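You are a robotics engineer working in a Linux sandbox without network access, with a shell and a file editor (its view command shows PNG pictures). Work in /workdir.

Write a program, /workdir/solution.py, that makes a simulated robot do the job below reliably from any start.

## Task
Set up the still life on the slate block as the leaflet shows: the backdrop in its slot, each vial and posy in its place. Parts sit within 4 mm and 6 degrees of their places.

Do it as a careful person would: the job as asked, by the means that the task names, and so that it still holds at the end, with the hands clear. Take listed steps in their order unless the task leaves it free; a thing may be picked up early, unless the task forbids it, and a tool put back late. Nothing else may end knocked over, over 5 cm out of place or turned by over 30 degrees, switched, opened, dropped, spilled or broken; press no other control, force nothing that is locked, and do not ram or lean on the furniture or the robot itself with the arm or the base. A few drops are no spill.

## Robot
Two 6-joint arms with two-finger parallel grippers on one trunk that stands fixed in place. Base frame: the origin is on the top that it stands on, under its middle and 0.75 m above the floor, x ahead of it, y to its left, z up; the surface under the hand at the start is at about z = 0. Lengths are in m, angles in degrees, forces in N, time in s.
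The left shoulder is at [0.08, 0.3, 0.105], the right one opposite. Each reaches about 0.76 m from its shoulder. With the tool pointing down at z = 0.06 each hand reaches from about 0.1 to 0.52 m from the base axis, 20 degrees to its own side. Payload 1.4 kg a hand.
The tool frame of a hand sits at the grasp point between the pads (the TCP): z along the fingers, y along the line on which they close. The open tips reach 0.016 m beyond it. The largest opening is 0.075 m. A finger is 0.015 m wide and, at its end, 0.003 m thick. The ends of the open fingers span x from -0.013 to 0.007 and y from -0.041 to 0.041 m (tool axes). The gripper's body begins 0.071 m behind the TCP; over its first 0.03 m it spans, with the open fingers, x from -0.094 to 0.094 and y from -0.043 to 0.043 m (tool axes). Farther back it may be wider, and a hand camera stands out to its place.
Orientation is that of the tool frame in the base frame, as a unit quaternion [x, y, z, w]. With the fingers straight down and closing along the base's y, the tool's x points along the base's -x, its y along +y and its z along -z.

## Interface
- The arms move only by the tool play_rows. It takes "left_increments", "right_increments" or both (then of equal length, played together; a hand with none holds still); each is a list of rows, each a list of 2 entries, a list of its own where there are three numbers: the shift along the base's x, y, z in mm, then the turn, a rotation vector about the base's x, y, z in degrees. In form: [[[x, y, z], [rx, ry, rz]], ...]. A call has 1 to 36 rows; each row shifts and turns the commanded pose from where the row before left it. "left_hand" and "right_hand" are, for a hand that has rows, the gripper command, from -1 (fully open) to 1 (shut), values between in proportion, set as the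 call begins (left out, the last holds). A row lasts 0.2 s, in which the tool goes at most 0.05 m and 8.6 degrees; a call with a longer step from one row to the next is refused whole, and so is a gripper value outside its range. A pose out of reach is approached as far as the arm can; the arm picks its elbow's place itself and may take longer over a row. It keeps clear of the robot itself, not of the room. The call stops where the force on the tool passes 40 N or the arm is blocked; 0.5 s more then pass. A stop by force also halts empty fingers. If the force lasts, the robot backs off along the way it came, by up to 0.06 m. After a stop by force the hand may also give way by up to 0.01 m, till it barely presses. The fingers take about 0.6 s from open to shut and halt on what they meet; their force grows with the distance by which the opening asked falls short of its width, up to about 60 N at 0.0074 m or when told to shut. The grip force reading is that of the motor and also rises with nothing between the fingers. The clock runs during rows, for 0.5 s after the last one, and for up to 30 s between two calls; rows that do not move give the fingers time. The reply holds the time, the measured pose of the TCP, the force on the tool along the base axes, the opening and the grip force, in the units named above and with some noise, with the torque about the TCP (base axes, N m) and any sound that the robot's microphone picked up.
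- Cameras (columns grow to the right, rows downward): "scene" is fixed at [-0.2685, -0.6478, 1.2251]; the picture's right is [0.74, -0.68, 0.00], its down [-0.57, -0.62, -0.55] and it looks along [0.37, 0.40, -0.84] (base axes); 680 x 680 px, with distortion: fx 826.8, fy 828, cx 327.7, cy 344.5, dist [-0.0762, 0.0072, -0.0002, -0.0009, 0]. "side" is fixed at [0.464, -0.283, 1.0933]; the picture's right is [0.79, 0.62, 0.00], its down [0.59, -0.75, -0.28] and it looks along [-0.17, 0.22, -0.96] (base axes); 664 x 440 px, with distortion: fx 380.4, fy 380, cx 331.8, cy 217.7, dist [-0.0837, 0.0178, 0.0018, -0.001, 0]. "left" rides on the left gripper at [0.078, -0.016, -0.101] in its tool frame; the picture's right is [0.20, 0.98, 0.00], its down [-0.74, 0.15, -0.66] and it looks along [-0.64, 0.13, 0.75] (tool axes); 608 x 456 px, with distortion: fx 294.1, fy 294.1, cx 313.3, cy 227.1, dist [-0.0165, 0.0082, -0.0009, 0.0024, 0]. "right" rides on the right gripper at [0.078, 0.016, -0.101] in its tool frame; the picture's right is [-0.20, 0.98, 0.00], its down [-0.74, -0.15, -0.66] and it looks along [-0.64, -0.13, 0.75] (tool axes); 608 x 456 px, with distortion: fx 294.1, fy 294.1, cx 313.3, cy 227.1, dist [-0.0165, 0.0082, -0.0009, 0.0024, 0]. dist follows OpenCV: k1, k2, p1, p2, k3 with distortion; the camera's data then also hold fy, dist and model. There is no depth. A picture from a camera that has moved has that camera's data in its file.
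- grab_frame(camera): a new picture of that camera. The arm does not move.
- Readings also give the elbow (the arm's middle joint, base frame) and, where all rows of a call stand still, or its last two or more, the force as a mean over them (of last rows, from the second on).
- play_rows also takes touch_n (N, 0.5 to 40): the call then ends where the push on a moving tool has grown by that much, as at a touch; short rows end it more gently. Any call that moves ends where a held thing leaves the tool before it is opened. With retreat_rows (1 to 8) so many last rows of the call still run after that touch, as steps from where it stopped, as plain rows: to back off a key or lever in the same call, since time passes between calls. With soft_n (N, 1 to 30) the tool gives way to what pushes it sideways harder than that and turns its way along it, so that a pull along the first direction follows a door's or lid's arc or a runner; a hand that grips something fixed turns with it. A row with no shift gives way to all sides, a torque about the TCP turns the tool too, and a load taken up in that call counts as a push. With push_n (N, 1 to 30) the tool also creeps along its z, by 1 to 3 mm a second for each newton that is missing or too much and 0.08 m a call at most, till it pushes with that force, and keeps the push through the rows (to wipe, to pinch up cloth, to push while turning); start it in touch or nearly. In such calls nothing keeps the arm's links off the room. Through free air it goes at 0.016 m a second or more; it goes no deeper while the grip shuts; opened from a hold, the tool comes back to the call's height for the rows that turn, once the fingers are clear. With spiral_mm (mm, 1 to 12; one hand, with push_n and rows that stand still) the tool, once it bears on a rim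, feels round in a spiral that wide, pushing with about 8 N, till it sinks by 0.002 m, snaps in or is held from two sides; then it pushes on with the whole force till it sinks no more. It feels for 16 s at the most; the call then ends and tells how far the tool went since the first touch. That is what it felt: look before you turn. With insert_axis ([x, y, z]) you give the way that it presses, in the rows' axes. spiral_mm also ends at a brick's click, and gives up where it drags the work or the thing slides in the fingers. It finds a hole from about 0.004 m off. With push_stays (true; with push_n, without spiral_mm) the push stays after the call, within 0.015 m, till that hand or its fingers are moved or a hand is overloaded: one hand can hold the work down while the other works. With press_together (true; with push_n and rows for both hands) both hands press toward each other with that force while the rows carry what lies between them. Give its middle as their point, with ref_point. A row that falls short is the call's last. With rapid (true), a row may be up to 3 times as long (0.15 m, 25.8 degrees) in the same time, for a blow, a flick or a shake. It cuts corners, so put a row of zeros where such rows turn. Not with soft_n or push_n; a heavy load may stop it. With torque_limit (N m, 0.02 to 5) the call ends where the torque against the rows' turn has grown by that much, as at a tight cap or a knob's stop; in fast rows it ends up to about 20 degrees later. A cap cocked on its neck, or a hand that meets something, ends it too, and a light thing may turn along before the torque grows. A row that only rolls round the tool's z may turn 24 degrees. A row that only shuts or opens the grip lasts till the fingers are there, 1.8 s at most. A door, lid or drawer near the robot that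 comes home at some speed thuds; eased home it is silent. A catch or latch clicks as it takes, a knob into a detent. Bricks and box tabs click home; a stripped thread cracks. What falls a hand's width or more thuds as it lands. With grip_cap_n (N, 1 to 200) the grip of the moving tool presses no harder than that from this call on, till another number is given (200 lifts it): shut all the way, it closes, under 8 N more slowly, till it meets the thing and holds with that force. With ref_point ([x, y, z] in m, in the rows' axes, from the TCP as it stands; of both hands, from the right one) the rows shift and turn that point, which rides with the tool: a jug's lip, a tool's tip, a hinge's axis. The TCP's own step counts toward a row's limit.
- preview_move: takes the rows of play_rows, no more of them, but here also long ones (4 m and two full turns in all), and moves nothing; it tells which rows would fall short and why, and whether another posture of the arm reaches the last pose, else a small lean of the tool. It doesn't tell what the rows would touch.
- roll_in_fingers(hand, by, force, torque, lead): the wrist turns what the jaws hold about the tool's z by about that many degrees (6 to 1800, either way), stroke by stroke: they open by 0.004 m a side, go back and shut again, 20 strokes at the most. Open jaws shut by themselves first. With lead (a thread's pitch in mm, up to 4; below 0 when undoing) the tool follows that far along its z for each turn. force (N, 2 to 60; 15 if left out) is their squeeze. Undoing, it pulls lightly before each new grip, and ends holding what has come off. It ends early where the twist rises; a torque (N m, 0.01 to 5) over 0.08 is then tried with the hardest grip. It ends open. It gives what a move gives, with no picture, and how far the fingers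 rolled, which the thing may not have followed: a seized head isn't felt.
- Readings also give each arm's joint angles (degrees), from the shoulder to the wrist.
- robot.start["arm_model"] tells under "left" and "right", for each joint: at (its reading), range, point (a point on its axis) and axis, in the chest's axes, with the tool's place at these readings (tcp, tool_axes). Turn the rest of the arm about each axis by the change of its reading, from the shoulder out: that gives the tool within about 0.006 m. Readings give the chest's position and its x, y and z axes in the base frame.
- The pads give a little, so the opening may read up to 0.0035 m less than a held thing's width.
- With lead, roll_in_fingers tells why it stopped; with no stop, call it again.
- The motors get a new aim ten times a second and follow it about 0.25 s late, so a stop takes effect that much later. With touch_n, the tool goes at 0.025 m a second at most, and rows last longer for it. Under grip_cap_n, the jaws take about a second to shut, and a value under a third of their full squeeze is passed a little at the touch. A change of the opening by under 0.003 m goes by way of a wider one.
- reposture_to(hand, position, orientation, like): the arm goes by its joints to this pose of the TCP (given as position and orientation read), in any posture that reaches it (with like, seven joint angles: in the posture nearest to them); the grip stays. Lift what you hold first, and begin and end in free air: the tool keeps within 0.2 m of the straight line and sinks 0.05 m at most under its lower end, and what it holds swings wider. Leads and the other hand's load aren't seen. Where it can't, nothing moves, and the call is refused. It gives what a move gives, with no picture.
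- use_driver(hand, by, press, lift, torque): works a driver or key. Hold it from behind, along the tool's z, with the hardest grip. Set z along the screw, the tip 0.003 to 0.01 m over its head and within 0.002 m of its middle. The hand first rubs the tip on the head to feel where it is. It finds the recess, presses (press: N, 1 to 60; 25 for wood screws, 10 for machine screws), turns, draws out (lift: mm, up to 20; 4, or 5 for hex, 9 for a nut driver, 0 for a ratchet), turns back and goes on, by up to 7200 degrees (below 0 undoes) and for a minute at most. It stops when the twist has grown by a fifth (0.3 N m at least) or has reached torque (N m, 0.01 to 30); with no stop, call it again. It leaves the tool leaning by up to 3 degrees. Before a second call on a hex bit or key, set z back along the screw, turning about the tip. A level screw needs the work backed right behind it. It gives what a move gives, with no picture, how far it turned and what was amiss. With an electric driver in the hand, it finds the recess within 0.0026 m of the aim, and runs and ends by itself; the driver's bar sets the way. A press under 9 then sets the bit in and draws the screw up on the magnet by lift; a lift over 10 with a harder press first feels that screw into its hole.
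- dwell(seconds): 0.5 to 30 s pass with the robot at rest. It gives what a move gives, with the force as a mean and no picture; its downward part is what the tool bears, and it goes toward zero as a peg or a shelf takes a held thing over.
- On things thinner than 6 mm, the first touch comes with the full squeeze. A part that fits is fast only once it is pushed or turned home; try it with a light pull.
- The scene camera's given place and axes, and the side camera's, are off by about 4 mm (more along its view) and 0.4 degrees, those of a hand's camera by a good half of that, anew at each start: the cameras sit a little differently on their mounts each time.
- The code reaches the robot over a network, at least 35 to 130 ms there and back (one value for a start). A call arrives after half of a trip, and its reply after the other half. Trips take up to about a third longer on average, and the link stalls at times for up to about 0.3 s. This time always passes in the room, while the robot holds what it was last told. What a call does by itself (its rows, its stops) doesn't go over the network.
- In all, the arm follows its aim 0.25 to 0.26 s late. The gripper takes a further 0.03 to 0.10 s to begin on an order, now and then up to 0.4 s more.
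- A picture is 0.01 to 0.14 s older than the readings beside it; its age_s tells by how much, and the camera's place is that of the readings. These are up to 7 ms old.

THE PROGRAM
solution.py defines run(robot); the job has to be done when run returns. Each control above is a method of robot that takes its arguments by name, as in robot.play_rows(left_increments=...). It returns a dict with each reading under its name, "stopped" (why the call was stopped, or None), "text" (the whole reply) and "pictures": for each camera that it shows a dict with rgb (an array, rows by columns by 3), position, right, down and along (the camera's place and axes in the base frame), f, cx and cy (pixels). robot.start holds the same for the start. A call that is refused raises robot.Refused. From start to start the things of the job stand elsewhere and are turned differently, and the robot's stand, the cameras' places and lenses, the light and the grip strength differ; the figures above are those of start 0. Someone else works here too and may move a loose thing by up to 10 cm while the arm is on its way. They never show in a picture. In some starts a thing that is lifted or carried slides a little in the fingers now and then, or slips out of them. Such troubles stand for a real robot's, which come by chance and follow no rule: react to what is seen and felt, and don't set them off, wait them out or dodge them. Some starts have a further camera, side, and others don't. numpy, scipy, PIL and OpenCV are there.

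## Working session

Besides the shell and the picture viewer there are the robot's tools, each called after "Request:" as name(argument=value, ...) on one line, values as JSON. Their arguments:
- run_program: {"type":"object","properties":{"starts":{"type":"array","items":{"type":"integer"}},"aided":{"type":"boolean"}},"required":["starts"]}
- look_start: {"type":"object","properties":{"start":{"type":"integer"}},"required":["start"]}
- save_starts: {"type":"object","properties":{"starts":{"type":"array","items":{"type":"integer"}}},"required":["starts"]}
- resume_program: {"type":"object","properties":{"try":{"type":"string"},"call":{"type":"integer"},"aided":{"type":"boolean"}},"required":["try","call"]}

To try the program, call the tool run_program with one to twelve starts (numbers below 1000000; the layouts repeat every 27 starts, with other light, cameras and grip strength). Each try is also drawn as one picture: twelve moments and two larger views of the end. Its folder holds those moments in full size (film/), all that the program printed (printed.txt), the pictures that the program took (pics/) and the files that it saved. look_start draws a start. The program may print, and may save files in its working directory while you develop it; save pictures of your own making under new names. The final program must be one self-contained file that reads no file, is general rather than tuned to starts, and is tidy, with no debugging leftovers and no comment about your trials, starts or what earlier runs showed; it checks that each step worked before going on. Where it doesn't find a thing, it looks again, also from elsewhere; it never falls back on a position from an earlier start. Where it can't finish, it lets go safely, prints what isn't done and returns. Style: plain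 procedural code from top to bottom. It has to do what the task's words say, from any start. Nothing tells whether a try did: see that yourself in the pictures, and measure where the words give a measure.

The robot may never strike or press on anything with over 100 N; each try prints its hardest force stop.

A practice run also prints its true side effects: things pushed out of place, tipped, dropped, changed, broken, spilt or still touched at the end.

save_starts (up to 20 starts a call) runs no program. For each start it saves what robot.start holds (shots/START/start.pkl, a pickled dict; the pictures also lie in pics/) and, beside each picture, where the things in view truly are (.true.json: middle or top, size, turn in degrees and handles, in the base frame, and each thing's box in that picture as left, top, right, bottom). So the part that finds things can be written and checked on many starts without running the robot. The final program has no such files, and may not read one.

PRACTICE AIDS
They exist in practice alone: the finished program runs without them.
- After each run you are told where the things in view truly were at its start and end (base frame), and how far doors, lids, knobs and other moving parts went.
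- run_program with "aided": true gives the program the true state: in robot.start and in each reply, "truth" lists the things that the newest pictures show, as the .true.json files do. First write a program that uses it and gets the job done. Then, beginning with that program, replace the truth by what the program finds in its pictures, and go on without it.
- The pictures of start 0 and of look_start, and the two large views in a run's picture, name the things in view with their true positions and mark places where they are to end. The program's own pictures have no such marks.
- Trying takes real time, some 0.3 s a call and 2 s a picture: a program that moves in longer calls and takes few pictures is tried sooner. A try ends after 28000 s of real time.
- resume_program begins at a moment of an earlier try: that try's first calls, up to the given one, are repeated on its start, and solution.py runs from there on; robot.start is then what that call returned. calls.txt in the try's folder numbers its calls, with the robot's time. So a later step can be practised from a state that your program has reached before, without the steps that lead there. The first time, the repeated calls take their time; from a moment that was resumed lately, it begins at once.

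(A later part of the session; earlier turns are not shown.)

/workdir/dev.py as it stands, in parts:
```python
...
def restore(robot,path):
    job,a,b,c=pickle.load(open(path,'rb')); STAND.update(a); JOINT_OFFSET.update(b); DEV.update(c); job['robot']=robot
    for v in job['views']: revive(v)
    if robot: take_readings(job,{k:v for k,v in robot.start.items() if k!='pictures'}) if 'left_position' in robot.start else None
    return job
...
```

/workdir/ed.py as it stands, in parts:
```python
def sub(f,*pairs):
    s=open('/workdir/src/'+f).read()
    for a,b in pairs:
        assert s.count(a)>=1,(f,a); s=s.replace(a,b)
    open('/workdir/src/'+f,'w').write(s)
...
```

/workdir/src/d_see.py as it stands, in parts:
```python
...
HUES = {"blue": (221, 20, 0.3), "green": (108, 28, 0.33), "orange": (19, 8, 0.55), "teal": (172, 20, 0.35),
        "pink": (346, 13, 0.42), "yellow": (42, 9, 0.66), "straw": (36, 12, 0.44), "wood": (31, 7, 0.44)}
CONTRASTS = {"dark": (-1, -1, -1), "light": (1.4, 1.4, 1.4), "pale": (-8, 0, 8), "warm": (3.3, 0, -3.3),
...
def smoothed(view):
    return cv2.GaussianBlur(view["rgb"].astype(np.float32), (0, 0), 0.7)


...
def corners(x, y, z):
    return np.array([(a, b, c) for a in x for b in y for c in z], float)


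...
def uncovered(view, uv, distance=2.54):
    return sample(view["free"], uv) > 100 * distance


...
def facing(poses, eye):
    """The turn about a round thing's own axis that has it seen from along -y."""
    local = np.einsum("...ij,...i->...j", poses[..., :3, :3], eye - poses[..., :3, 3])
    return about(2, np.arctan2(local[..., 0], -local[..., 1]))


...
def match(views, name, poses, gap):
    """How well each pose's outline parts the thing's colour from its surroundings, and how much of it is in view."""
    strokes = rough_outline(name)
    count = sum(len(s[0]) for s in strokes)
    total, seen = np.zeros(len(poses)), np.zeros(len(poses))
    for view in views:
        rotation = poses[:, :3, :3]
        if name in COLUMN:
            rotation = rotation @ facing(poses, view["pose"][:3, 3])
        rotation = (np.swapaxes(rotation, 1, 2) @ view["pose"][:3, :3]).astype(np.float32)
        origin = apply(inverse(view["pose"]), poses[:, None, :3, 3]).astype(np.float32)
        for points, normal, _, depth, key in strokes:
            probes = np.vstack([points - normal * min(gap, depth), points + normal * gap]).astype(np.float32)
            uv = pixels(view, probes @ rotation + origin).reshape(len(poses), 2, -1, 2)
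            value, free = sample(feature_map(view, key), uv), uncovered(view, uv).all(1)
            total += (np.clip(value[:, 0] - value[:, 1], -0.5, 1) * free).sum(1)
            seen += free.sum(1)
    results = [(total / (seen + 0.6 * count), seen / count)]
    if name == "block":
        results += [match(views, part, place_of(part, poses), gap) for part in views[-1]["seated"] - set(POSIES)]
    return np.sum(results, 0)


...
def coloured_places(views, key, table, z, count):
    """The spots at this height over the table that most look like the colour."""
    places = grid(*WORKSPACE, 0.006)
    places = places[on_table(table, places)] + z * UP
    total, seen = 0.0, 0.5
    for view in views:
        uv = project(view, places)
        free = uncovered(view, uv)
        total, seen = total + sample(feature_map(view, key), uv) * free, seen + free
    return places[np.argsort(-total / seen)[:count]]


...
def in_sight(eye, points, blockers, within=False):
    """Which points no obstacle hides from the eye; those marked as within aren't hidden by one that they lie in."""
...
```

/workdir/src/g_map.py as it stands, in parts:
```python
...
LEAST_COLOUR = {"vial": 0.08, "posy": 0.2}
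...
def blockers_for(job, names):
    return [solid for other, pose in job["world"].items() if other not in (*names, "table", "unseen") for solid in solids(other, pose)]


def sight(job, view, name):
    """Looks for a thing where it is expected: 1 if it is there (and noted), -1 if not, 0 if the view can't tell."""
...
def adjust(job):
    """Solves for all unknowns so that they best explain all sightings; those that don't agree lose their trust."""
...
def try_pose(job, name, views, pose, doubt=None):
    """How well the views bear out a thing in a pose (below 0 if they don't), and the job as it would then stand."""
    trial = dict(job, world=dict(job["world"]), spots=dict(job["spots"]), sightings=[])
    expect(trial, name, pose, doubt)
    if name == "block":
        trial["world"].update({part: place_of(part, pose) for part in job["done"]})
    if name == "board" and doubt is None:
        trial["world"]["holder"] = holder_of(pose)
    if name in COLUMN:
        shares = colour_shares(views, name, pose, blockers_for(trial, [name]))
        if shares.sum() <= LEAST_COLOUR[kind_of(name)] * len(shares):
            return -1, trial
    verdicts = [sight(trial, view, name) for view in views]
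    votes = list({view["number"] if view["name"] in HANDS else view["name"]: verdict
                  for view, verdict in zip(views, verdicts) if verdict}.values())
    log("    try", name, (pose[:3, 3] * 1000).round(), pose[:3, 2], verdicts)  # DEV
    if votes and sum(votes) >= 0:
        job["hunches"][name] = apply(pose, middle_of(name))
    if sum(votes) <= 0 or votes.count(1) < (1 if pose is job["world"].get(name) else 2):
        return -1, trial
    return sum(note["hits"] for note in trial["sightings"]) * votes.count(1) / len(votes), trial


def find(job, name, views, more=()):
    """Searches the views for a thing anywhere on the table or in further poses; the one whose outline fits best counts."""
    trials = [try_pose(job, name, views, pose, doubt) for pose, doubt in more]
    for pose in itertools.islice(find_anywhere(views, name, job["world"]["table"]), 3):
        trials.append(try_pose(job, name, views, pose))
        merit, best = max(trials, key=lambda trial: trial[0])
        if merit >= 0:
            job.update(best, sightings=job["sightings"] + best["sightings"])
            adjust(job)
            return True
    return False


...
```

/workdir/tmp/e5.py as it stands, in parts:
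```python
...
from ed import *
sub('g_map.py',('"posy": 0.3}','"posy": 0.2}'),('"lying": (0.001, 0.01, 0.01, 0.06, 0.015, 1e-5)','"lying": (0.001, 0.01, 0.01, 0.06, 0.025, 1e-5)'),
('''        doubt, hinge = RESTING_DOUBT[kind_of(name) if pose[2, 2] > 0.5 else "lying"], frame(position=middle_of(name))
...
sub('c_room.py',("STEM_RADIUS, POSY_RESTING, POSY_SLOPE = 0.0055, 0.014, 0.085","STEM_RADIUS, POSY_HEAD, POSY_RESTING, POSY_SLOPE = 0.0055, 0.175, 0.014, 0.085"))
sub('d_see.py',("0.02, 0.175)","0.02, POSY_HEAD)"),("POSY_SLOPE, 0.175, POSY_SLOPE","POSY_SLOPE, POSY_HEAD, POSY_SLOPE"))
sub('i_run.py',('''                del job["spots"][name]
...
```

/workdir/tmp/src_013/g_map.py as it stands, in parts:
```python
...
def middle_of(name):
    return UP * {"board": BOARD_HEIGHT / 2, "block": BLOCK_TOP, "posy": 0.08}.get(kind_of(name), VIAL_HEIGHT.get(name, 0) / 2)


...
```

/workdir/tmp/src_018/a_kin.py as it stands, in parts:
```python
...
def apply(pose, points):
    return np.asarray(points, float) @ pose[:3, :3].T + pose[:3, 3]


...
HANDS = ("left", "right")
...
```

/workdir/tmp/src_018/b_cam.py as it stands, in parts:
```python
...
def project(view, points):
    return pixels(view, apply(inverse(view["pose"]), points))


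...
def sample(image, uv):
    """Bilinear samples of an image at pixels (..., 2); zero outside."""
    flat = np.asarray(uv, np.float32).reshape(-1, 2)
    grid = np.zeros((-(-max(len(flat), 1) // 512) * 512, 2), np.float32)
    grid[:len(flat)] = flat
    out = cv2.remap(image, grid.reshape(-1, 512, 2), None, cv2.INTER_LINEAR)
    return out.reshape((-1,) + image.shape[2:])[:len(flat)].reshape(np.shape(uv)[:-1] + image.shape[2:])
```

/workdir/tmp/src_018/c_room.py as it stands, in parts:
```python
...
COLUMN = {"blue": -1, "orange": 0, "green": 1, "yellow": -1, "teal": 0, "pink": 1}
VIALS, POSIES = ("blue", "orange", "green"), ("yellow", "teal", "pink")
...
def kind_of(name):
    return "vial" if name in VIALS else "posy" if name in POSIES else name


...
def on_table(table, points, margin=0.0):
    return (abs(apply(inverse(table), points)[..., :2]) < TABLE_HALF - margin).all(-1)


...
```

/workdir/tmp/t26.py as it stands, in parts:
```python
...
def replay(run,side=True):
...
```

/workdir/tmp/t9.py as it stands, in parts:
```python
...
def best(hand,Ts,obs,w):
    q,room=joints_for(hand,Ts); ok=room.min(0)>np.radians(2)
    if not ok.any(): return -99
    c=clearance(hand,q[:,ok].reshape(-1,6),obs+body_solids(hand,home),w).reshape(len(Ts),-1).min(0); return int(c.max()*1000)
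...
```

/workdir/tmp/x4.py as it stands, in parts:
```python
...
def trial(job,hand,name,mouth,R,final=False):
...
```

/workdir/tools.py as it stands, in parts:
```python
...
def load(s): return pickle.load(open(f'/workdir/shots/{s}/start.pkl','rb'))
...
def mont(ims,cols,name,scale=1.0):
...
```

```bash
cd /workdir && python - <<'E'
from ed import *
sub('d_see.py',('places[on_table(table, places)]','places[on_table(table, places, 0.025)]'))
sub('g_map.py',('''    if votes and sum(votes) >= 0:
        job["hunches"][name] = apply(pose, middle_of(name))
    if sum(votes) <= 0 or votes.count(1) < (1 if pose is job["world"].get(name) else 2):
        return -1, trial
''','''    if not votes or sum(votes) < 0:
        return -1, trial
    job["hunches"][name] = apply(pose, middle_of(name))
    if sum(votes) == 0 or votes.count(1) < (1 if pose is job["world"].get(name) else 2):
        return 0, trial
'''),
('(below 0 if they don\'t), and','(0 if too few do, -1 if they don\'t), and'),
('''        if merit >= 0:
            job.update(best, sightings=job["sightings"] + best["sightings"])
            adjust(job)
            return True
    return False''','''        if merit >= 0:
            break
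    if merit > 0:
        job.update(best, sightings=job["sightings"] + best["sightings"])
        adjust(job)
    return merit > 0'''))
E
cat > tmp/t30.py <<'E'
__name__='x'
exec(open('/workdir/tmp/t26.py').read())
log=print
_cs=colour_shares
def colour_shares(views,name,pose,bl):
    r=_cs(views,name,pose,bl)
    if len(views)>1 and name in POSIES: print('   colour',name,(pose[:3,3]*1000).round(),pose[:3,2],r)
    return r
for k in range(3):
  job=replay('018_start60',False)
ims=[]
for v in job['views'][1:]:
    if v['name'] in HANDS or len(ims)==1:
        im=v['rgb'].copy()
        for n in POSIES:
          if n in job['world']:
            for p in project(v,apply(job['world'][n],[[0,0,0],[0,0,.175]])): cv2.circle(im,tuple(p.astype(int).tolist()),3,(255,0,0),-1)
        out=np.zeros((500,680,3),np.uint8); h,w=min(500,im.shape[0]),min(680,im.shape[1]); out[:h,:w]=im[:h,:w]; ims.append(cv2.resize(out,(408,300),interpolation=cv2.INTER_AREA))
mont(ims,4,'ov.png')
E
python tmp/t30.py | cut -c1-200
```

```text
    try block [ 341. -278.    0.] [0. 0. 1.] [1, 1, 1]
    try block [ 338. -279.    0.] [0. 0. 1.] [1, 1, 1, 0, 0, 1, 1, 1, 1]
    try board [301.  89.   6.] [-0.01 -0.01  1.  ] [1, 1, 1, 1, 0, 1, 0, 1, 0]
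    try blue [195. -50.   0.] [0. 0. 1.] [1, 1, 0, 0, 0, 1, 1, 1, 0]
    try orange [239.  49.   0.] [0. 0. 1.] [1, 1, 1, 1, 0, 1, 0, 0, 0]
    try green [302. -96.   0.] [0. 0. 1.] [1, 1, 1, 0, 0, 0, 1, 1, 0]
   colour yellow [ 499. -368.   20.] [ 0.85 -0.52  0.  ] [0.09 0.23 0.08 0.09 0.3  0.41]
    try yellow [ 499. -368.   20.] [ 0.85 -0.52  0.  ] [0, 1, 1, 0, 0, 0, 1, 1, 1]
   colour teal [ 566. -248.   20.] [ 0.88 -0.48  0.  ] [0.88 0.57 0.89 0.88 0.71]
    try teal [ 566. -248.   20.] [ 0.88 -0.48  0.  ] [1, 1, 1, 0, 0, 0, 1, 1, 1]
   colour pink [ 532. -311.   20.] [ 0.88 -0.47  0.  ] [0.92 0.75 0.92 0.91 0.76]
    try pink [ 532. -311.   20.] [ 0.88 -0.47  0.  ] [1, 1, 1, 0, 0, 0, 1, 1, 1]
018_start60 True [-0.2  0.1  0.1] [ 1.5 -0.4  0.4] [89, 89, 89, 89, 88, 88, 88] ['9/10', '14/15'] cpu 15
    try block [ 339. -279.    0.] [0. 0. 1.] [1, 1, 1]
    try block [ 338. -279.    0.] [0. 0. 1.] [1, 1, 1, 0, 0, 1, 1, 1, 1]
    try board [300.  89.   6.] [-0.01 -0.01  1.  ] [1, 1, 1, 1, 0, 1, 0, 1, 0]
    try blue [190. -50.   0.] [0. 0. 1.] [1, 1, 0, 0, 0, 1, 1, 1, 0]
    try orange [240.  46.   0.] [0. 0. 1.] [1, 1, 1, 1, 0, 1, 0, 0, 0]
    try green [302. -97.   0.] [0. 0. 1.] [1, 1, 1, 0, 0, 0, 1, 1, 0]
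   colour yellow [ 495. -367.   20.] [ 0.85 -0.52  0.  ] [0.08 0.24 0.08 0.08 0.32 0.35]
   colour yellow [ 538. -302.   20.] [ 0.58 -0.82  0.  ] [0.22 0.31 0.22 0.22 0.35 0.37]
    try yellow [ 538. -302.   20.] [ 0.58 -0.82  0.  ] [1, 1, 1, 0, 0, 0, 1, 1, 1]
   colour teal [ 559. -258.   20.] [ 0.87 -0.49  0.  ] [0.89 0.53 0.9  0.89 0.76]
    try teal [ 559. -258.   20.] [ 0.87 -0.49  0.  ] [1, 1, 1, 0, 0, 0, 1, 1, 1]
   colour pink [ 527. -320.   20.] [ 0.87 -0.49  0.  ] []
   colour pink [ 580. -265.   20.] [ 0.58 -0.82  0.  ] []
   colour pink [ 672. -227.   20.] [ 0.04 -1.    0.  ] []
018_start60 False [-0.4 -0.1  0.4] [ 1.6 -0.8  0.9] [88, 89, 88, 89, 156, 87, 'pink'] ['8/9', '13/13'] cpu 13
    try block [ 339. -279.    0.] [0. 0. 1.] [1, 1, 1]
    try block [ 338. -279.    0.] [0. 0. 1.] [1, 1, 1, 0, 0, 1, 1, 1, 1]
    try board [301.  89.   6.] [-0.01 -0.01  1.  ] [1, 1, 1, 1, 0, 1, 0, 1, 0]
    try blue [196. -50.   0.] [0. 0. 1.] [1, 1, 0, 0, 0, 1, 1, 1, 0]
    try orange [239.  48.   0.] [0. 0. 1.] [1, 1, 1, 1, 0, 1, 0, 0, 0]
    try green [303. -96.   0.] [0. 0. 1.] [1, 1, 1, 0, 0, 0, 1, 1, 0]
   colour yellow [ 500. -368.   20.] [ 0.85 -0.52  0.  ] [0.07 0.24 0.07 0.07 0.3  0.4 ]
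   colour yellow [ 727. -337.   20.] [-0.87  0.49  0.  ] [0. 0. 0. 0. 0. 0.]
   colour yellow [ 539. -302.   20.] [ 0.58 -0.82  0.  ] [0.22 0.31 0.22 0.23 0.32 0.35]
    try yellow [ 539. -302.   20.] [ 0.58 -0.82  0.  ] [1, 1, 1, 0, 0, 0, 1, 1, 1]
   colour teal [ 560. -258.   20.] [ 0.87 -0.49  0.  ] [0.89 0.55 0.9  0.89 0.7 ]
    try teal [ 560. -258.   20.] [ 0.87 -0.49  0.  ] [1, 1, 1, 0, 0, 0, 1, 1, 1]
   colour pink [ 529. -320.   20.] [ 0.87 -0.49  0.  ] []
   colour pink [ 671. -226.   20.] [ 0.04 -1.    0.  ] []
   colour pink [ 580. -264.   20.] [ 0.57 -0.82  0.  ] []
018_start60 False [-0.1 -0.2  0.5] [ 1.5 -0.7  0.8] [88, 89, 89, 89, 156, 88, 'pink'] ['7/9', '12/13'] cpu 16
```

View /workdir/tmp/ov.png

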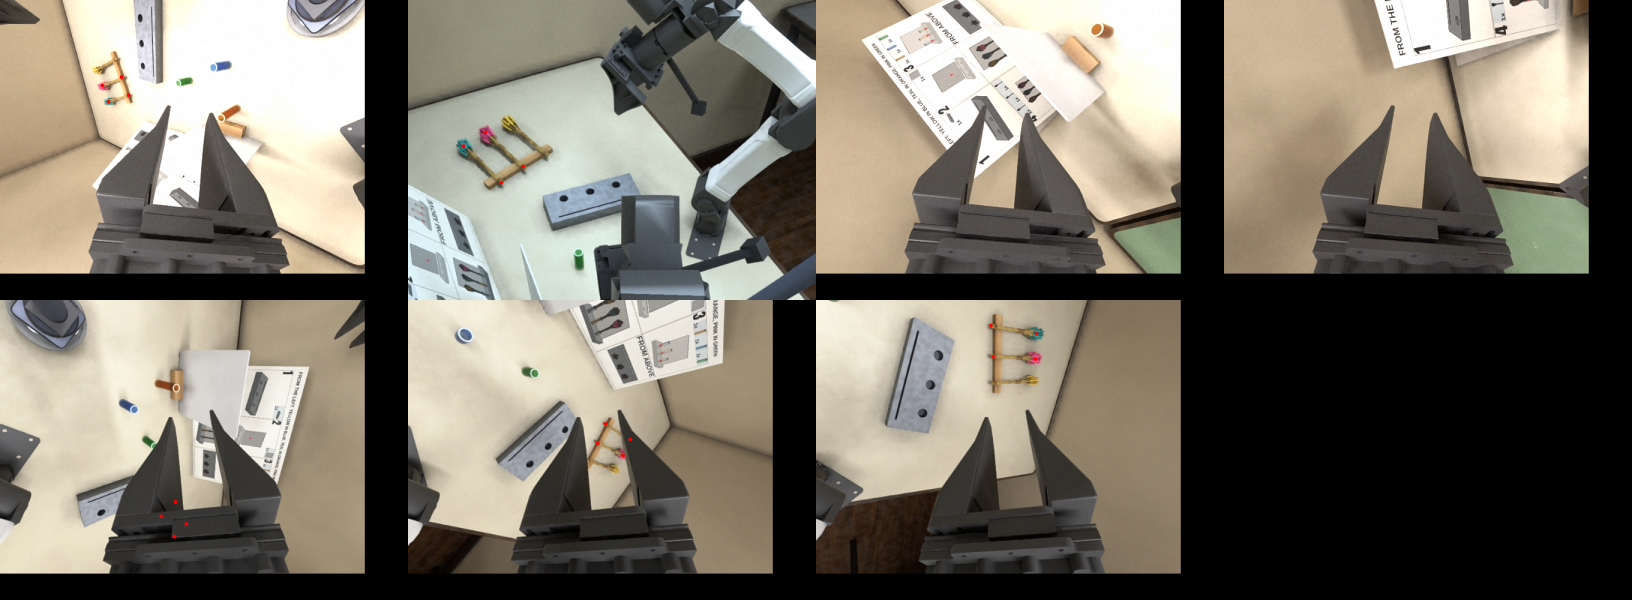

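```bash
cd /workdir && cat > tmp/t33.py <<'E'
exec(open('/workdir/an.py').read())
D=[]
for p in sorted(glob.glob('/workdir/runs/01[3-9]*/job_*cal.pkl')):
    job=restore(None,p); W=job['world']; run=p.split('/')[3]; seen=set(); sh={n:[] for n in COLUMN}
    for v in job['views']:
        if v['name'] in seen and v['name'] not in HANDS: continue
        seen.add(v['name']); eye=v['pose'][:3,3]; sm=smoothed(v)
        for n in COLUMN:
            sh[n]+=list(colour_shares([v],n,W[n],blockers_for(job,[n])))
        for tag,n,pts in [(n,n,corners((-.008,0,.008),(0,),(.16,.17,.18,.19,.2))) for n in POSIES]+[('stem','teal',corners((0,),(0,),np.linspace(.05,.13,15))),('table','teal',corners((-.035,.035,.036),(0,),np.linspace(.07,.11,5)))]:
            P=apply(W[n],pts@facing(W[n],eye).T); uv=project(v,P)
            if (uncovered(v,uv,np.linalg.norm(P-eye,axis=1))&in_sight(eye,P,blockers_for(job,[n]))).all(): D.append((run,v['name'],tag,sample(sm,uv)))
        P=apply(W['rest'],corners((-.004,0,.004),(-.04,-.035,-.03,.03,.04),(.015,))); uv=project(v,P)
        if uncovered(v,uv).all(): D.append((run,v['name'],'wood',sample(sm,uv)))
    print(run,' '.join('%s %.2f'%(n[:2],np.mean(s)) for n,s in sh.items()))
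pickle.dump(D,open('/workdir/tmp/cols.pkl','wb'))
E
python tmp/t33.py; cat > tmp/t30.py <<'E'
exec(open('/workdir/an.py').read())
D=pickle.load(open('/workdir/tmp/cols.pkl','rb'))
hsv=lambda a:cv2.cvtColor(a.astype(np.float32)/255,cv2.COLOR_RGB2HSV)
for tag in('yellow','stem','table','wood'):
    H=hsv(np.array([d[3] for d in D if d[2]==tag]))
    for k in (range(5) if tag=='yellow' else [slice(None)]):
        h=H.reshape(len(H),3,5,3)[:,:,k].reshape(-1,3); print(tag,k,*np.percentile(h,[5,25,50,75,95],axis=0).T)
H=hsv(np.array([d[3] for d in D if d[2]=='yellow' and d[0]=='018_start60' and d[1]=='scene'])); print(H[0].T)
E
python tmp/t30.py
```

```text
013_start0 bl 0.75 or 0.81 gr 0.83 ye 0.70 te 0.53 pi 0.71
013_start10 bl 0.78 or 0.79 gr 0.75 ye 0.62 te 0.61 pi 0.51
013_start11 bl 0.74 or 0.83 gr 0.91 ye 0.69 te 0.79 pi 0.64
013_start13 bl 0.78 or 0.83 gr 0.81 ye 0.67 te 0.64 pi 0.52
013_start14 bl 0.85 or 0.76 gr 0.83 ye 0.52 te 0.61 pi 0.55
013_start2 bl 0.86 or 0.81 gr 0.69 ye 0.56 te 0.69 pi 0.90
013_start4 bl 0.62 or 0.74 gr 0.77 ye 0.77 te 0.61 pi 0.73
013_start6 bl 0.64 or 0.73 gr 0.82 ye 0.64 te 0.36 pi 0.49
013_start9 bl 0.72 or 0.76 gr 0.73 ye 0.86 te 0.60 pi 0.59
014_start0 bl 0.70 or 0.79 gr 0.82 ye 0.69 te 0.47 pi 0.76
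014_start1 bl 0.51 or 0.77 gr 0.68 ye 0.68 te 0.66 pi 0.69
014_start11 bl 0.75 or 0.84 gr 0.93 ye 0.70 te 0.82 pi 0.71
014_start14 bl 0.87 or 0.82 gr 0.81 ye 0.67 te 0.73 pi 0.70
014_start26 bl 0.91 or 0.90 gr 0.87 ye 0.78 te 0.86 pi 0.97
014_start4 bl 0.66 or 0.78 gr 0.78 ye 0.75 te 0.52 pi 0.72
014_start6 bl 0.70 or 0.84 gr 0.85 ye 0.70 te 0.39 pi 0.55
016_start28 bl 0.78 or 0.84 gr 0.73 ye 0.57 te 0.64 pi 0.74
016_start30 bl 0.54 or 0.59 gr 0.69 ye 0.50 te 0.59 pi 0.57
016_start31 bl 0.88 or 0.76 gr 0.73 ye 0.42 te 0.56 pi 0.67
016_start33 bl 0.74 or 0.81 gr 0.85 ye 0.60 te 0.35 pi 0.43
016_start34 bl 0.88 or 0.61 gr 0.86 ye 0.52 te 0.84 pi 0.88
016_start35 bl 0.86 or 0.76 gr 0.83 ye 0.41 te 0.72 pi 0.66
016_start51 bl 0.85 or 0.92 gr 0.70 ye 0.53 te 0.58 pi 0.74
016_start52 bl 0.89 or 0.74 gr 0.72 ye 0.73 te 0.57 pi 0.74
017_start34 bl 0.86 or 0.81 gr 0.89 ye 0.55 te 0.82 pi 0.76
017_start35 bl 0.86 or 0.78 gr 0.84 ye 0.36 te 0.71 pi 0.63
018_start55 bl 0.72 or 0.84 gr 0.70 ye 0.66 te 0.55 pi 0.70
018_start58 bl 0.84 or 0.75 gr 0.73 ye 0.42 te 0.64 pi 0.70
018_start60 bl 0.77 or 0.91 gr 0.79 ye 0.44 te 0.54 pi 0.71
018_start61 bl 0.87 or 0.78 gr 0.87 ye 0.60 te 0.61 pi 0.82
018_start62 bl 0.79 or 0.85 gr 0.85 ye 0.56 te 0.62 pi 0.46
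018_start79 bl 0.84 or 0.69 gr 0.65 ye 0.62 te 0.68 pi 0.74
yellow 0 [35.04 37.62 39.19 40.94 43.26] [0.54 0.62 0.67 0.73 0.81] [0.32 0.42 0.52 0.63 0.8 ]
yellow 1 [35.74 38.46 40.19 41.86 44.21] [0.57 0.65 0.69 0.74 0.81] [0.33 0.47 0.59 0.7  0.85]
yellow 2 [36.37 39.06 40.57 42.16 44.47] [0.58 0.65 0.7  0.74 0.82] [0.37 0.51 0.62 0.73 0.87]
yellow 3 [36.58 39.1  40.57 42.03 44.28] [0.54 0.62 0.67 0.72 0.81] [0.41 0.54 0.65 0.75 0.88]
yellow 4 [35.41 38.4  40.1  41.93 44.27] [0.3  0.44 0.57 0.65 0.73] [0.48 0.61 0.7  0.78 0.92]
stem slice(None, None, None) [31.99 34.61 36.52 38.07 40.19] [0.49 0.53 0.56 0.59 0.63] [0.37 0.47 0.55 0.63 0.73]
table slice(None, None, None) [32.87 35.74 38.4  41.54 52.57] [0.12 0.2  0.24 0.29 0.34] [0.49 0.66 0.74 0.81 0.91]
wood slice(None, None, None) [29.4  30.88 32.25 33.6  38.15] [0.2  0.46 0.5  0.54 0.57] [0.51 0.63 0.7  0.79 0.9 ]
[[48.61 47.74 48.32 47.05 52.26 44.99 48.58 48.68 47.3  48.57 47.09 49.84 49.77 50.26 50.82]
 [ 0.68  0.84  0.77  0.63  0.31  0.64  0.73  0.8   0.71  0.57  0.76  0.64  0.63  0.56  0.44]
 [ 0.42  0.35  0.46  0.52  0.66  0.31  0.48  0.45  0.42  0.46  0.36  0.66  0.69  0.8   0.78]]
```

```bash
cd /workdir && python - <<'E'
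from ed import *
sub('d_see.py',('"yellow": (42, 9, 0.66), "straw": (36, 12, 0.44), "wood": (31, 7, 0.44)','"yellow": (45, 12, 0.645), "straw": (38, 14, 0.44), "wood": (32, 8, 0.44)'))
sub('g_map.py',('''    if name in COLUMN:
        shares = colour_shares(views, name, pose, blockers_for(trial, [name]))
        if shares.sum() <= LEAST_COLOUR[kind_of(name)] * len(shares):
            return -1, trial
    verdicts = [sight(trial, view, name) for view in views]
''','''    verdicts = [sight(trial, view, name) for view in views]
    if name in COLUMN:
        fitted = {note["view"]["number"]: note["view"]["pose"] @ note["seen"] for note in trial["sightings"]}
        shares = np.concatenate([colour_shares([view], name, fitted.get(view["number"], pose), blockers_for(trial, [name])) for view in views])
        if shares.sum() <= LEAST_COLOUR[kind_of(name)] * len(shares):
            return -1, trial
'''))
E
(OMP_NUM_THREADS=1 timeout 570 python tmp/t26.py '016_start5*' '018*' '016_start3[015]' > tmp/o0.txt 2>&1 ) & OMP_NUM_THREADS=1 timeout 570 python tmp/t26.py '016_start3[015]' '018*' 018_start60 018_start60 noside > tmp/o1.txt 2>&1; wait; cat tmp/o0.txt tmp/o1.txt | tr -s ' ' | cut -c1-200;  python build.py dev.py && OMP_NUM_THREADS=1 python fake.py x 17
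```

```text
016_start30 True [0.9 0.1 0.6] [-2.8 1.2 -1.7] [1, 3, 2, 1, 3, 3, 2] ['6/7', '10/11'] cpu 13
016_start31 True [0.3 0.1 0.2] [ 0.7 -0.7 0.2] [0, 0, 0, 0, 1, 2, 4] ['11/11', '11/12'] cpu 13
016_start35 True [ 1.1 0.3 -0.3] [ 0.5 -0.7 0.2] [0, 1, 0, 0, 2, 0, 0] ['11/11', '14/14'] cpu 13
016_start51 True [ 1.1 0.3 -0. ] [ 0.9 -0.5 0.1] [0, 0, 0, 0, 1, 3, 4] ['9/9', '12/12'] cpu 13
016_start52 True [0.1 0.6 0.3] [ 0.9 -0.9 0.5] [1, 0, 1, 1, 2, 3, 2] ['10/10', '14/14'] cpu 16
018_start55 True [ 0.1 -0.3 0.5] [ 1.1 -0.3 0.6] [1, 0, 0, 0, 2, 1, 2] ['8/9', '11/11'] cpu 14
018_start58 True [ 0.5 -0.1 0.1] [ 0.7 -0.7 0.3] [0, 0, 1, 1, 2, 3, 5] ['10/11', '12/12'] cpu 17
018_start60 True [-0.2 0.2 0.1] [ 1.5 -0.3 0.4] [88, 89, 88, 89, 88, 88, 88] ['9/10', '15/15'] cpu 17
018_start61 True [ 1.2 -0. 0.2] [ 0.2 -0.3 0.4] [1, 1, 1, 0, 1, 2, 4] ['7/8', '13/13'] cpu 14
018_start62 True [ 0.9 0.2 -0.2] [ 0.9 -0.3 -0.1] [0, 0, 1, 0, 1, 1, 1] ['11/11', '14/14'] cpu 15
018_start79 True [0. 0. 0.2] [ 1.3 -0.3 0.2] [0, 3, 0, 1, 0, 3, 1] ['10/10', '14/14'] cpu 16
016_start30 True [ 0.4 0.2 -0.1] [-2.8 1.2 -1.7] [2, 5, 2, 1, 8, 4, 6] ['9/10', '11/11'] cpu 13
016_start31 True [0.3 0.1 0.2] [ 0.7 -0.5 0.1] [1, 0, 1, 0, 1, 2, 5] ['11/11', '11/12'] cpu 10
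016_start35 True [ 1.1 0.3 -0.3] [ 0.5 -0.8 0.2] [1, 1, 1, 0, 4, 0, 0] ['11/11', '13/13'] cpu 12
018_start55 True [-0.1 -0. 0.4] [ 1. -0.2 0.6] [2, 1, 1, 1, 4, 1, 5] ['9/9', '11/11'] cpu 10
018_start58 True [ 0.4 -0.2 0.2] [ 0.7 -0.7 0.4] [1, 0, 1, 1, 3, 3, 3] ['11/11', '12/12'] cpu 13
018_start60 True [-0.3 0.2 0. ] [ 1.5 -0.5 0.5] [88, 89, 88, 89, 88, 87, 88] ['10/10', '15/15'] cpu 14
018_start60 True [-0.2 0.2 0.1] [ 1.5 -0.3 0.4] [88, 89, 88, 89, 88, 88, 88] ['9/10', '14/14'] cpu 12
018_start60 True [-0.3 0.2 0.1] [ 1.5 -0.5 0.5] [88, 89, 88, 89, 88, 87, 87] ['9/10', '15/15'] cpu 11
018_start61 True [ 1.1 -0.2 0.4] [ 0.2 -0.7 0.6] [1, 1, 1, 0, 1, 2, 2] ['7/8', '13/13'] cpu 16
018_start62 True [ 0.9 0.1 -0.1] [ 0.9 -0.4 -0. ] [0, 1, 1, 0, 1, 0, 1] ['11/11', '14/14'] cpu 13
018_start79 True [0.1 0. 0.2] [ 1.4 -0.2 0.1] [1, 1, 0, 1, 1, 1, 1] ['10/10', '13/13'] cpu 11
The still life is set up. 0 17 clock 884 pics 266 cpu 26 plans 12 set() MB 174
```

Request:
run_program(starts=[40,29,32,36,37,39,42,43,44], aided=true)

```text
start 40: the program ran to its end; ended at 1043 s after 545 calls; force stops 0; side effects: none; picture: runs/019_start40/film.png
truly, at the start (base frame, m): slate block middle [0.224, -0.157, 0.015], turned 100.0 degrees; backdrop board middle [0.402, 0.193, 0.116], turned -66.0 degrees; short glass vial middle [0.318, -0.157, 0.028], turned 50.0 degrees; pink dried posy middle [0.319, -0.413, 0.02], turned -76.0 degrees; medium glass vial middle [0.335, -0.225, 0.036], turned -151.0 degrees; yellow dried posy middle [0.25, -0.429, 0.02], turned -76.0 degrees; tall glass vial middle [0.192, 0.182, 0.044], turned -123.0 degrees; teal dried posy middle [0.387, -0.396, 0.02], turned -76.0 degrees; slotted block middle [0.404, 0.194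, 0.013], turned -66.0 degrees; stem rest middle [0.301, -0.34, 0.007], turned -76.0 degrees; still life leaflet middle [0.581, -0.162, 0.133], turned -91.0 degrees; clear pane middle [0.226, 0.713, 0.095], turned -90.0 degrees
truly, at the end (base frame, m): slate block middle [0.224, -0.157, 0.015], turned 100.0 degrees; backdrop board middle [0.194, -0.162, 0.118], turned -80.0 degrees; short glass vial middle [0.231, -0.09, 0.036], turned 56.0 degrees; pink dried posy middle [0.232, -0.09, 0.118], turned -122.0 degrees; medium glass vial middle [0.253, -0.218, 0.044], turned 168.0 degrees; yellow dried posy middle [0.254, -0.219, 0.118], turned -136.0 degrees; tall glass vial middle [0.242, -0.154, 0.052], turned -150.0 degrees; teal dried posy middle [0.241, -0.153, 0.118], turned -128.0 degrees; stem rest middle [0.301, -0.34, 0.007], turned -76.0 degrees; slotted block middle [0.403, 0.193, 0.013], turned -67.0 degrees; still life leaflet middle [0.581, -0.162, 0.133], turned -91.0 degrees
The still life is set up.

start 29: the program ran to its end; ended at 1483 s after 735 calls; force stops 0; side effects: none; picture: runs/019_start29/film.png
truly, at the start (base frame, m): slate block middle [0.196, -0.172, 0.015], turned 116.0 degrees; backdrop board middle [0.286, 0.146, 0.116], turned -12.0 degrees; short glass vial middle [0.419, -0.075, 0.028], turned -178.0 degrees; pink dried posy middle [0.489, -0.436, 0.02], turned -14.0 degrees; medium glass vial middle [0.36, -0.073, 0.036], turned -41.0 degrees; yellow dried posy middle [0.472, -0.504, 0.02], turned -14.0 degrees; tall glass vial middle [0.099, 0.067, 0.044], turned -41.0 degrees; teal dried posy middle [0.506, -0.368, 0.02], turned -14.0 degrees; slotted block middle [0.286, 0.148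, 0.013], turned -12.0 degrees; stem rest middle [0.416, -0.418, 0.007], turned -14.0 degrees; still life leaflet middle [0.56, -0.025, 0.133], turned -44.0 degrees
truly, at the end (base frame, m): slate block middle [0.196, -0.172, 0.015], turned 116.0 degrees; backdrop board middle [0.167, -0.184, 0.118], turned -64.0 degrees; short glass vial middle [0.184, -0.105, 0.036], turned 42.0 degrees; pink dried posy middle [0.183, -0.105, 0.118], turned -129.0 degrees; medium glass vial middle [0.24, -0.222, 0.044], turned -126.0 degrees; yellow dried posy middle [0.239, -0.222, 0.118], turned -139.0 degrees; tall glass vial middle [0.212, -0.163, 0.052], turned -28.0 degrees; teal dried posy middle [0.211, -0.164, 0.118], turned -135.0 degrees; slotted block middle [0.287, 0.15, 0.013], turned -12.0 degrees; stem rest middle [0.416, -0.418, 0.007], turned -14.0 degrees; still life leaflet middle [0.56, -0.025, 0.133], turned -44.0 degrees
the board jams on its way in
the board jams on its way in
The still life is set up.

start 32: the program ran to its end; ended at 1113 s after 556 calls; force stops 0; side effects: none; picture: runs/019_start32/film.png
truly, at the start (base frame, m): slate block middle [0.306, -0.131, 0.015], turned -18.0 degrees; backdrop board middle [0.186, 0.076, 0.116], turned -37.0 degrees; short glass vial middle [0.332, 0.146, 0.028], turned -71.0 degrees; pink dried posy middle [0.411, -0.429, 0.02], turned -44.0 degrees; medium glass vial middle [0.479, -0.195, 0.036], turned -5.0 degrees; yellow dried posy middle [0.362, -0.479, 0.02], turned -44.0 degrees; tall glass vial middle [0.132, -0.011, 0.044], turned -33.0 degrees; teal dried posy middle [0.46, -0.379, 0.02], turned -44.0 degrees; stem rest middle [0.357, -0.377, 0.007],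 turned -44.0 degrees; slotted block middle [0.187, 0.078, 0.013], turned -37.0 degrees; still life leaflet middle [0.541, 0.001, 0.133], turned -45.0 degrees
truly, at the end (base frame, m): slate block middle [0.306, -0.131, 0.015], turned -18.0 degrees; backdrop board middle [0.314, -0.104, 0.118], turned -18.0 degrees; short glass vial middle [0.362, -0.168, 0.036], turned 5.0 degrees; pink dried posy middle [0.363, -0.169, 0.118], turned 65.0 degrees; medium glass vial middle [0.238, -0.128, 0.044], turned -6.0 degrees; yellow dried posy middle [0.239, -0.127, 0.118], turned 72.0 degrees; tall glass vial middle [0.3, -0.148, 0.052], turned -43.0 degrees; teal dried posy middle [0.298, -0.148, 0.118], turned 90.0 degrees; stem rest middle [0.357, -0.377, 0.007], turned -44.0 degrees; slotted block middle [0.188, 0.079, 0.013], turned -37.0 degrees; still life leaflet middle [0.541, 0.001, 0.133], turned -45.0 degrees
The still life is set up.

start 36: the program ran to its end; ended at 1253 s after 636 calls; force stops 0; side effects: none; picture: runs/019_start36/film.png
truly, at the start (base frame, m): slate block middle [0.303, -0.256, 0.015], turned -158.0 degrees; backdrop board middle [0.495, 0.135, 0.116], turned -74.0 degrees; short glass vial middle [0.181, -0.099, 0.028], turned -170.0 degrees; pink dried posy middle [0.262, -0.488, 0.02], turned -85.0 degrees; medium glass vial middle [0.197, 0.107, 0.036], turned -74.0 degrees; yellow dried posy middle [0.192, -0.493, 0.02], turned -85.0 degrees; tall glass vial middle [0.386, 0.162, 0.044], turned -80.0 degrees; teal dried posy middle [0.332, -0.482, 0.02], turned -85.0 degrees; slotted block middle [0.497, 0.136, 0.013], turned -74.0 degrees; stem rest middle [0.256, -0.413, 0.007], turned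 -85.0 degrees; still life leaflet middle [0.607, -0.219, 0.133], turned -83.0 degrees; clear pane middle [0.276, 0.663, 0.095], turned -90.0 degrees; slotted block middle [0.277, 0.663, 0.013], turned -90.0 degrees
truly, at the end (base frame, m): slate block middle [0.303, -0.256, 0.015], turned -158.0 degrees; backdrop board middle [0.313, -0.286, 0.118], turned -158.0 degrees; short glass vial middle [0.236, -0.264, 0.036], turned -52.0 degrees; pink dried posy middle [0.235, -0.263, 0.118], turned -71.0 degrees; medium glass vial middle [0.357, -0.216, 0.044], turned 93.0 degrees; yellow dried posy middle [0.357, -0.216, 0.118], turned -8.0 degrees; tall glass vial middle [0.296, -0.239, 0.052], turned -131.0 degrees; teal dried posy middle [0.296, -0.238, 0.118], turned -27.0 degrees; stem rest middle [0.256, -0.413, 0.007], turned -85.0 degrees; slotted block middle [0.497, 0.136, 0.013], turned -74.0 degrees; clear pane middle [0.276, 0.663, 0.095], turned -90.0 degrees; still life leaflet middle [0.607, -0.219, 0.133], turned -83.0 degrees
no longer seen where it was: block, pink posy
the right hand was stopped as it withdrew
the pink posy jams on its way in
the pink posy doesn't come free
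The still life is set up.

start 37: the program ran to its end; ended at 853 s after 444 calls; force stops 0; side effects: none; picture: runs/019_start37/film.png
truly, at the start (base frame, m): slate block middle [0.392, -0.129, 0.015], turned -101.0 degrees; backdrop board middle [0.443, 0.134, 0.116], turned -101.0 degrees; short glass vial middle [0.209, -0.085, 0.028], turned -104.0 degrees; pink dried posy middle [0.379, -0.373, 0.02], turned -91.0 degrees; medium glass vial middle [0.265, -0.217, 0.036], turned 162.0 degrees; yellow dried posy middle [0.309, -0.372, 0.02], turned -91.0 degrees; tall glass vial middle [0.306, 0.199, 0.044], turned -119.0 degrees; teal dried posy middle [0.449, -0.374, 0.02], turned -91.0 degrees; stem rest middle [0.381, -0.298, 0.007], turned -91.0 degrees; slotted block middle [0.445, 0.134, 0.013], turned -101.0 degrees; still life leaflet middle [0.617, -0.163, 0.133], turned -93.0 degrees; clear pane middle [0.276, 0.663, 0.095], turned -90.0 degrees; slotted block middle [0.277, 0.663, 0.013], turned -90.0 degrees
truly, at the end (base frame, m): slate block middle [0.392, -0.129, 0.015], turned -101.0 degrees; backdrop board middle [0.423, -0.136, 0.118], turned -101.0 degrees; short glass vial middle [0.362, -0.189, 0.036], turned 123.0 degrees; pink dried posy middle [0.36, -0.188, 0.118], turned 43.0 degrees; medium glass vial middle [0.387, -0.062, 0.044], turned 82.0 degrees; yellow dried posy middle [0.386, -0.061, 0.118], turned 19.0 degrees; tall glass vial middle [0.375, -0.125, 0.052], turned -173.0 degrees; teal dried posy middle [0.376, -0.124, 0.118], turned 21.0 degrees; stem rest middle [0.381, -0.298, 0.007], turned -91.0 degrees; slotted block middle [0.444, 0.134, 0.013], turned -101.0 degrees; clear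 pane middle [0.276, 0.663, 0.095], turned -90.0 degrees; still life leaflet middle [0.617, -0.163, 0.133], turned -93.0 degrees
the right hand has no hold of the blue vial
no longer seen where it was: pink posy
The still life is set up.

start 39: the program ran to its end; ended at 1024 s after 530 calls; force stops 0; side effects: none; picture: runs/019_start39/film.png
truly, at the start (base frame, m): slate block middle [0.406, -0.242, 0.015], turned -137.0 degrees; backdrop board middle [0.242, 0.098, 0.116], turned -35.0 degrees; short glass vial middle [0.323, -0.063, 0.028], turned -57.0 degrees; pink dried posy middle [0.602, -0.38, 0.02], turned -37.0 degrees; medium glass vial middle [0.193, -0.151, 0.036], turned -54.0 degrees; yellow dried posy middle [0.561, -0.436, 0.02], turned -37.0 degrees; tall glass vial middle [0.138, 0.0, 0.044], turned -65.0 degrees; teal dried posy middle [0.644, -0.324, 0.02], turned -37.0 degrees; stem rest middle [0.542, -0.336, 0.007], turned -37.0 degrees; slotted block middle [0.243, 0.1, 0.013], turned -35.0 degrees; still life leaflet middle [0.562, 0.016, 0.133], turned -49.0 degrees
truly, at the end (base frame, m): slate block middle [0.406, -0.242, 0.015], turned -137.0 degrees; backdrop board middle [0.427, -0.265, 0.118], turned -137.0 degrees; short glass vial middle [0.346, -0.274, 0.036], turned -100.0 degrees; pink dried posy middle [0.347, -0.272, 0.118], turned 31.0 degrees; medium glass vial middle [0.442, -0.185, 0.044], turned 167.0 degrees; yellow dried posy middle [0.441, -0.186, 0.118], turned -18.0 degrees; tall glass vial middle [0.394, -0.229, 0.052], turned -64.0 degrees; teal dried posy middle [0.394, -0.228, 0.118], turned -42.0 degrees; slotted block middle [0.243, 0.1, 0.013], turned -35.0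 degrees; stem rest middle [0.542, -0.336, 0.007], turned -37.0 degrees
The still life is set up.

start 42: the program ran to its end; ended at 977 s after 496 calls; force stops 0; side effects: none; picture: runs/019_start42/film.png
truly, at the start (base frame, m): slate block middle [0.256, 0.213, 0.015], turned -154.0 degrees; backdrop board middle [0.437, 0.368, 0.117], turned -105.0 degrees; short glass vial middle [0.262, 0.464, 0.028], turned -102.0 degrees; pink dried posy middle [0.333, -0.284, 0.02], turned -93.0 degrees; medium glass vial middle [0.278, -0.017, 0.036], turned -22.0 degrees; yellow dried posy middle [0.263, -0.28, 0.02], turned -93.0 degrees; tall glass vial middle [0.257, 0.328, 0.044], turned -67.0 degrees; teal dried posy middle [0.403, -0.288, 0.02], turned -93.0 degrees; stem rest middle [0.337, -0.21, 0.007], turned -93.0 degrees; slotted block middle [0.444, 0.369, 0.014], turned -105.0 degrees; still life leaflet middle [0.628, 0.044, 0.133], turned -89.0 degrees
truly, at the end (base frame, m): slate block middle [0.256, 0.213, 0.015], turned -154.0 degrees; backdrop board middle [0.269, 0.185, 0.118], turned -154.0 degrees; short glass vial middle [0.19, 0.201, 0.036], turned 44.0 degrees; pink dried posy middle [0.19, 0.202, 0.118], turned 26.0 degrees; medium glass vial middle [0.307, 0.257, 0.044], turned -57.0 degrees; yellow dried posy middle [0.308, 0.256, 0.118], turned -52.0 degrees; tall glass vial middle [0.248, 0.229, 0.052], turned -72.0 degrees; teal dried posy middle [0.248, 0.23, 0.118], turned -61.0 degrees; stem rest middle [0.337, -0.21, 0.007], turned -93.0 degrees; slotted block middle [0.451, 0.365, 0.013], turned -114.0 degrees
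The still life is set up.

start 43: the program ran to its end; ended at 1189 s after 627 calls; force stops 0; side effects: none; picture: runs/019_start43/film.png
truly, at the start (base frame, m): slate block middle [0.198, -0.12, 0.015], turned 127.0 degrees; backdrop board middle [0.367, 0.211, 0.116], turned -85.0 degrees; short glass vial middle [0.302, 0.337, 0.028], turned 17.0 degrees; pink dried posy middle [0.275, -0.407, 0.02], turned -72.0 degrees; medium glass vial middle [0.116, 0.044, 0.036], turned -123.0 degrees; yellow dried posy middle [0.209, -0.428, 0.02], turned -72.0 degrees; tall glass vial middle [0.181, 0.127, 0.044], turned -90.0 degrees; teal dried posy middle [0.342, -0.386, 0.02], turned -72.0 degrees; slotted block middle [0.367, 0.21, 0.013], turned -85.0 degrees; stem rest middle [0.253, -0.335, 0.007], turned -72.0 degrees; still life leaflet middle [0.517, -0.118, 0.133], turned -87.0 degrees
truly, at the end (base frame, m): slate block middle [0.198, -0.12, 0.015], turned 127.0 degrees; backdrop board middle [0.174, -0.138, 0.118], turned -53.0 degrees; short glass vial middle [0.173, -0.057, 0.036], turned -52.0 degrees; pink dried posy middle [0.173, -0.058, 0.118], turned -131.0 degrees; medium glass vial middle [0.252, -0.161, 0.044], turned -86.0 degrees; yellow dried posy middle [0.252, -0.16, 0.118], turned -131.0 degrees; tall glass vial middle [0.212, -0.109, 0.052], turned -107.0 degrees; teal dried posy middle [0.212, -0.11, 0.118], turned -137.0 degrees; stem rest middle [0.253, -0.335, 0.007], turned -72.0 degrees; slotted block middle [0.364, 0.208, 0.013], turned -86.0 degrees; still life leaflet middle [0.517, -0.118, 0.133], turned -87.0 degrees
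the left hand has no hold of the board
The still life is set up.

start 44: the program ran to its end; ended at 1029 s after 496 calls; force stops 0; side effects: none; picture: runs/019_start44/film.png
truly, at the start (base frame, m): slate block middle [0.326, -0.21, 0.015], turned -142.0 degrees; backdrop board middle [0.215, 0.024, 0.116], turned -6.0 degrees; short glass vial middle [0.273, 0.184, 0.028], turned 150.0 degrees; pink dried posy middle [0.496, -0.292, 0.02], turned -45.0 degrees; medium glass vial middle [0.103, -0.004, 0.036], turned -92.0 degrees; yellow dried posy middle [0.446, -0.342, 0.02], turned -45.0 degrees; tall glass vial middle [0.163, 0.143, 0.044], turned -62.0 degrees; teal dried posy middle [0.546, -0.243, 0.02], turned -45.0 degrees; stem rest middle [0.443, -0.239, 0.007], turned -45.0 degrees; slotted block middle [0.215, 0.025, 0.013], turned -6.0 degrees; still life leaflet middle [0.617, -0.02, 0.133], turned -47.0 degrees
truly, at the end (base frame, m): slate block middle [0.326, -0.209, 0.015], turned -142.0 degrees; backdrop board middle [0.345, -0.235, 0.118], turned -142.0 degrees; short glass vial middle [0.264, -0.235, 0.036], turned -45.0 degrees; pink dried posy middle [0.264, -0.237, 0.118], turned -22.0 degrees; medium glass vial middle [0.366, -0.155, 0.044], turned 21.0 degrees; yellow dried posy middle [0.366, -0.156, 0.118], turned 8.0 degrees; tall glass vial middle [0.315, -0.195, 0.052], turned 96.0 degrees; teal dried posy middle [0.314, -0.195, 0.118], turned -40.0 degrees; stem rest middle [0.443, -0.239, 0.007], turned -45.0 degrees; slotted block middle [0.215, 0.026, 0.013], turned -6.0 degrees
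The still life is set up.
```

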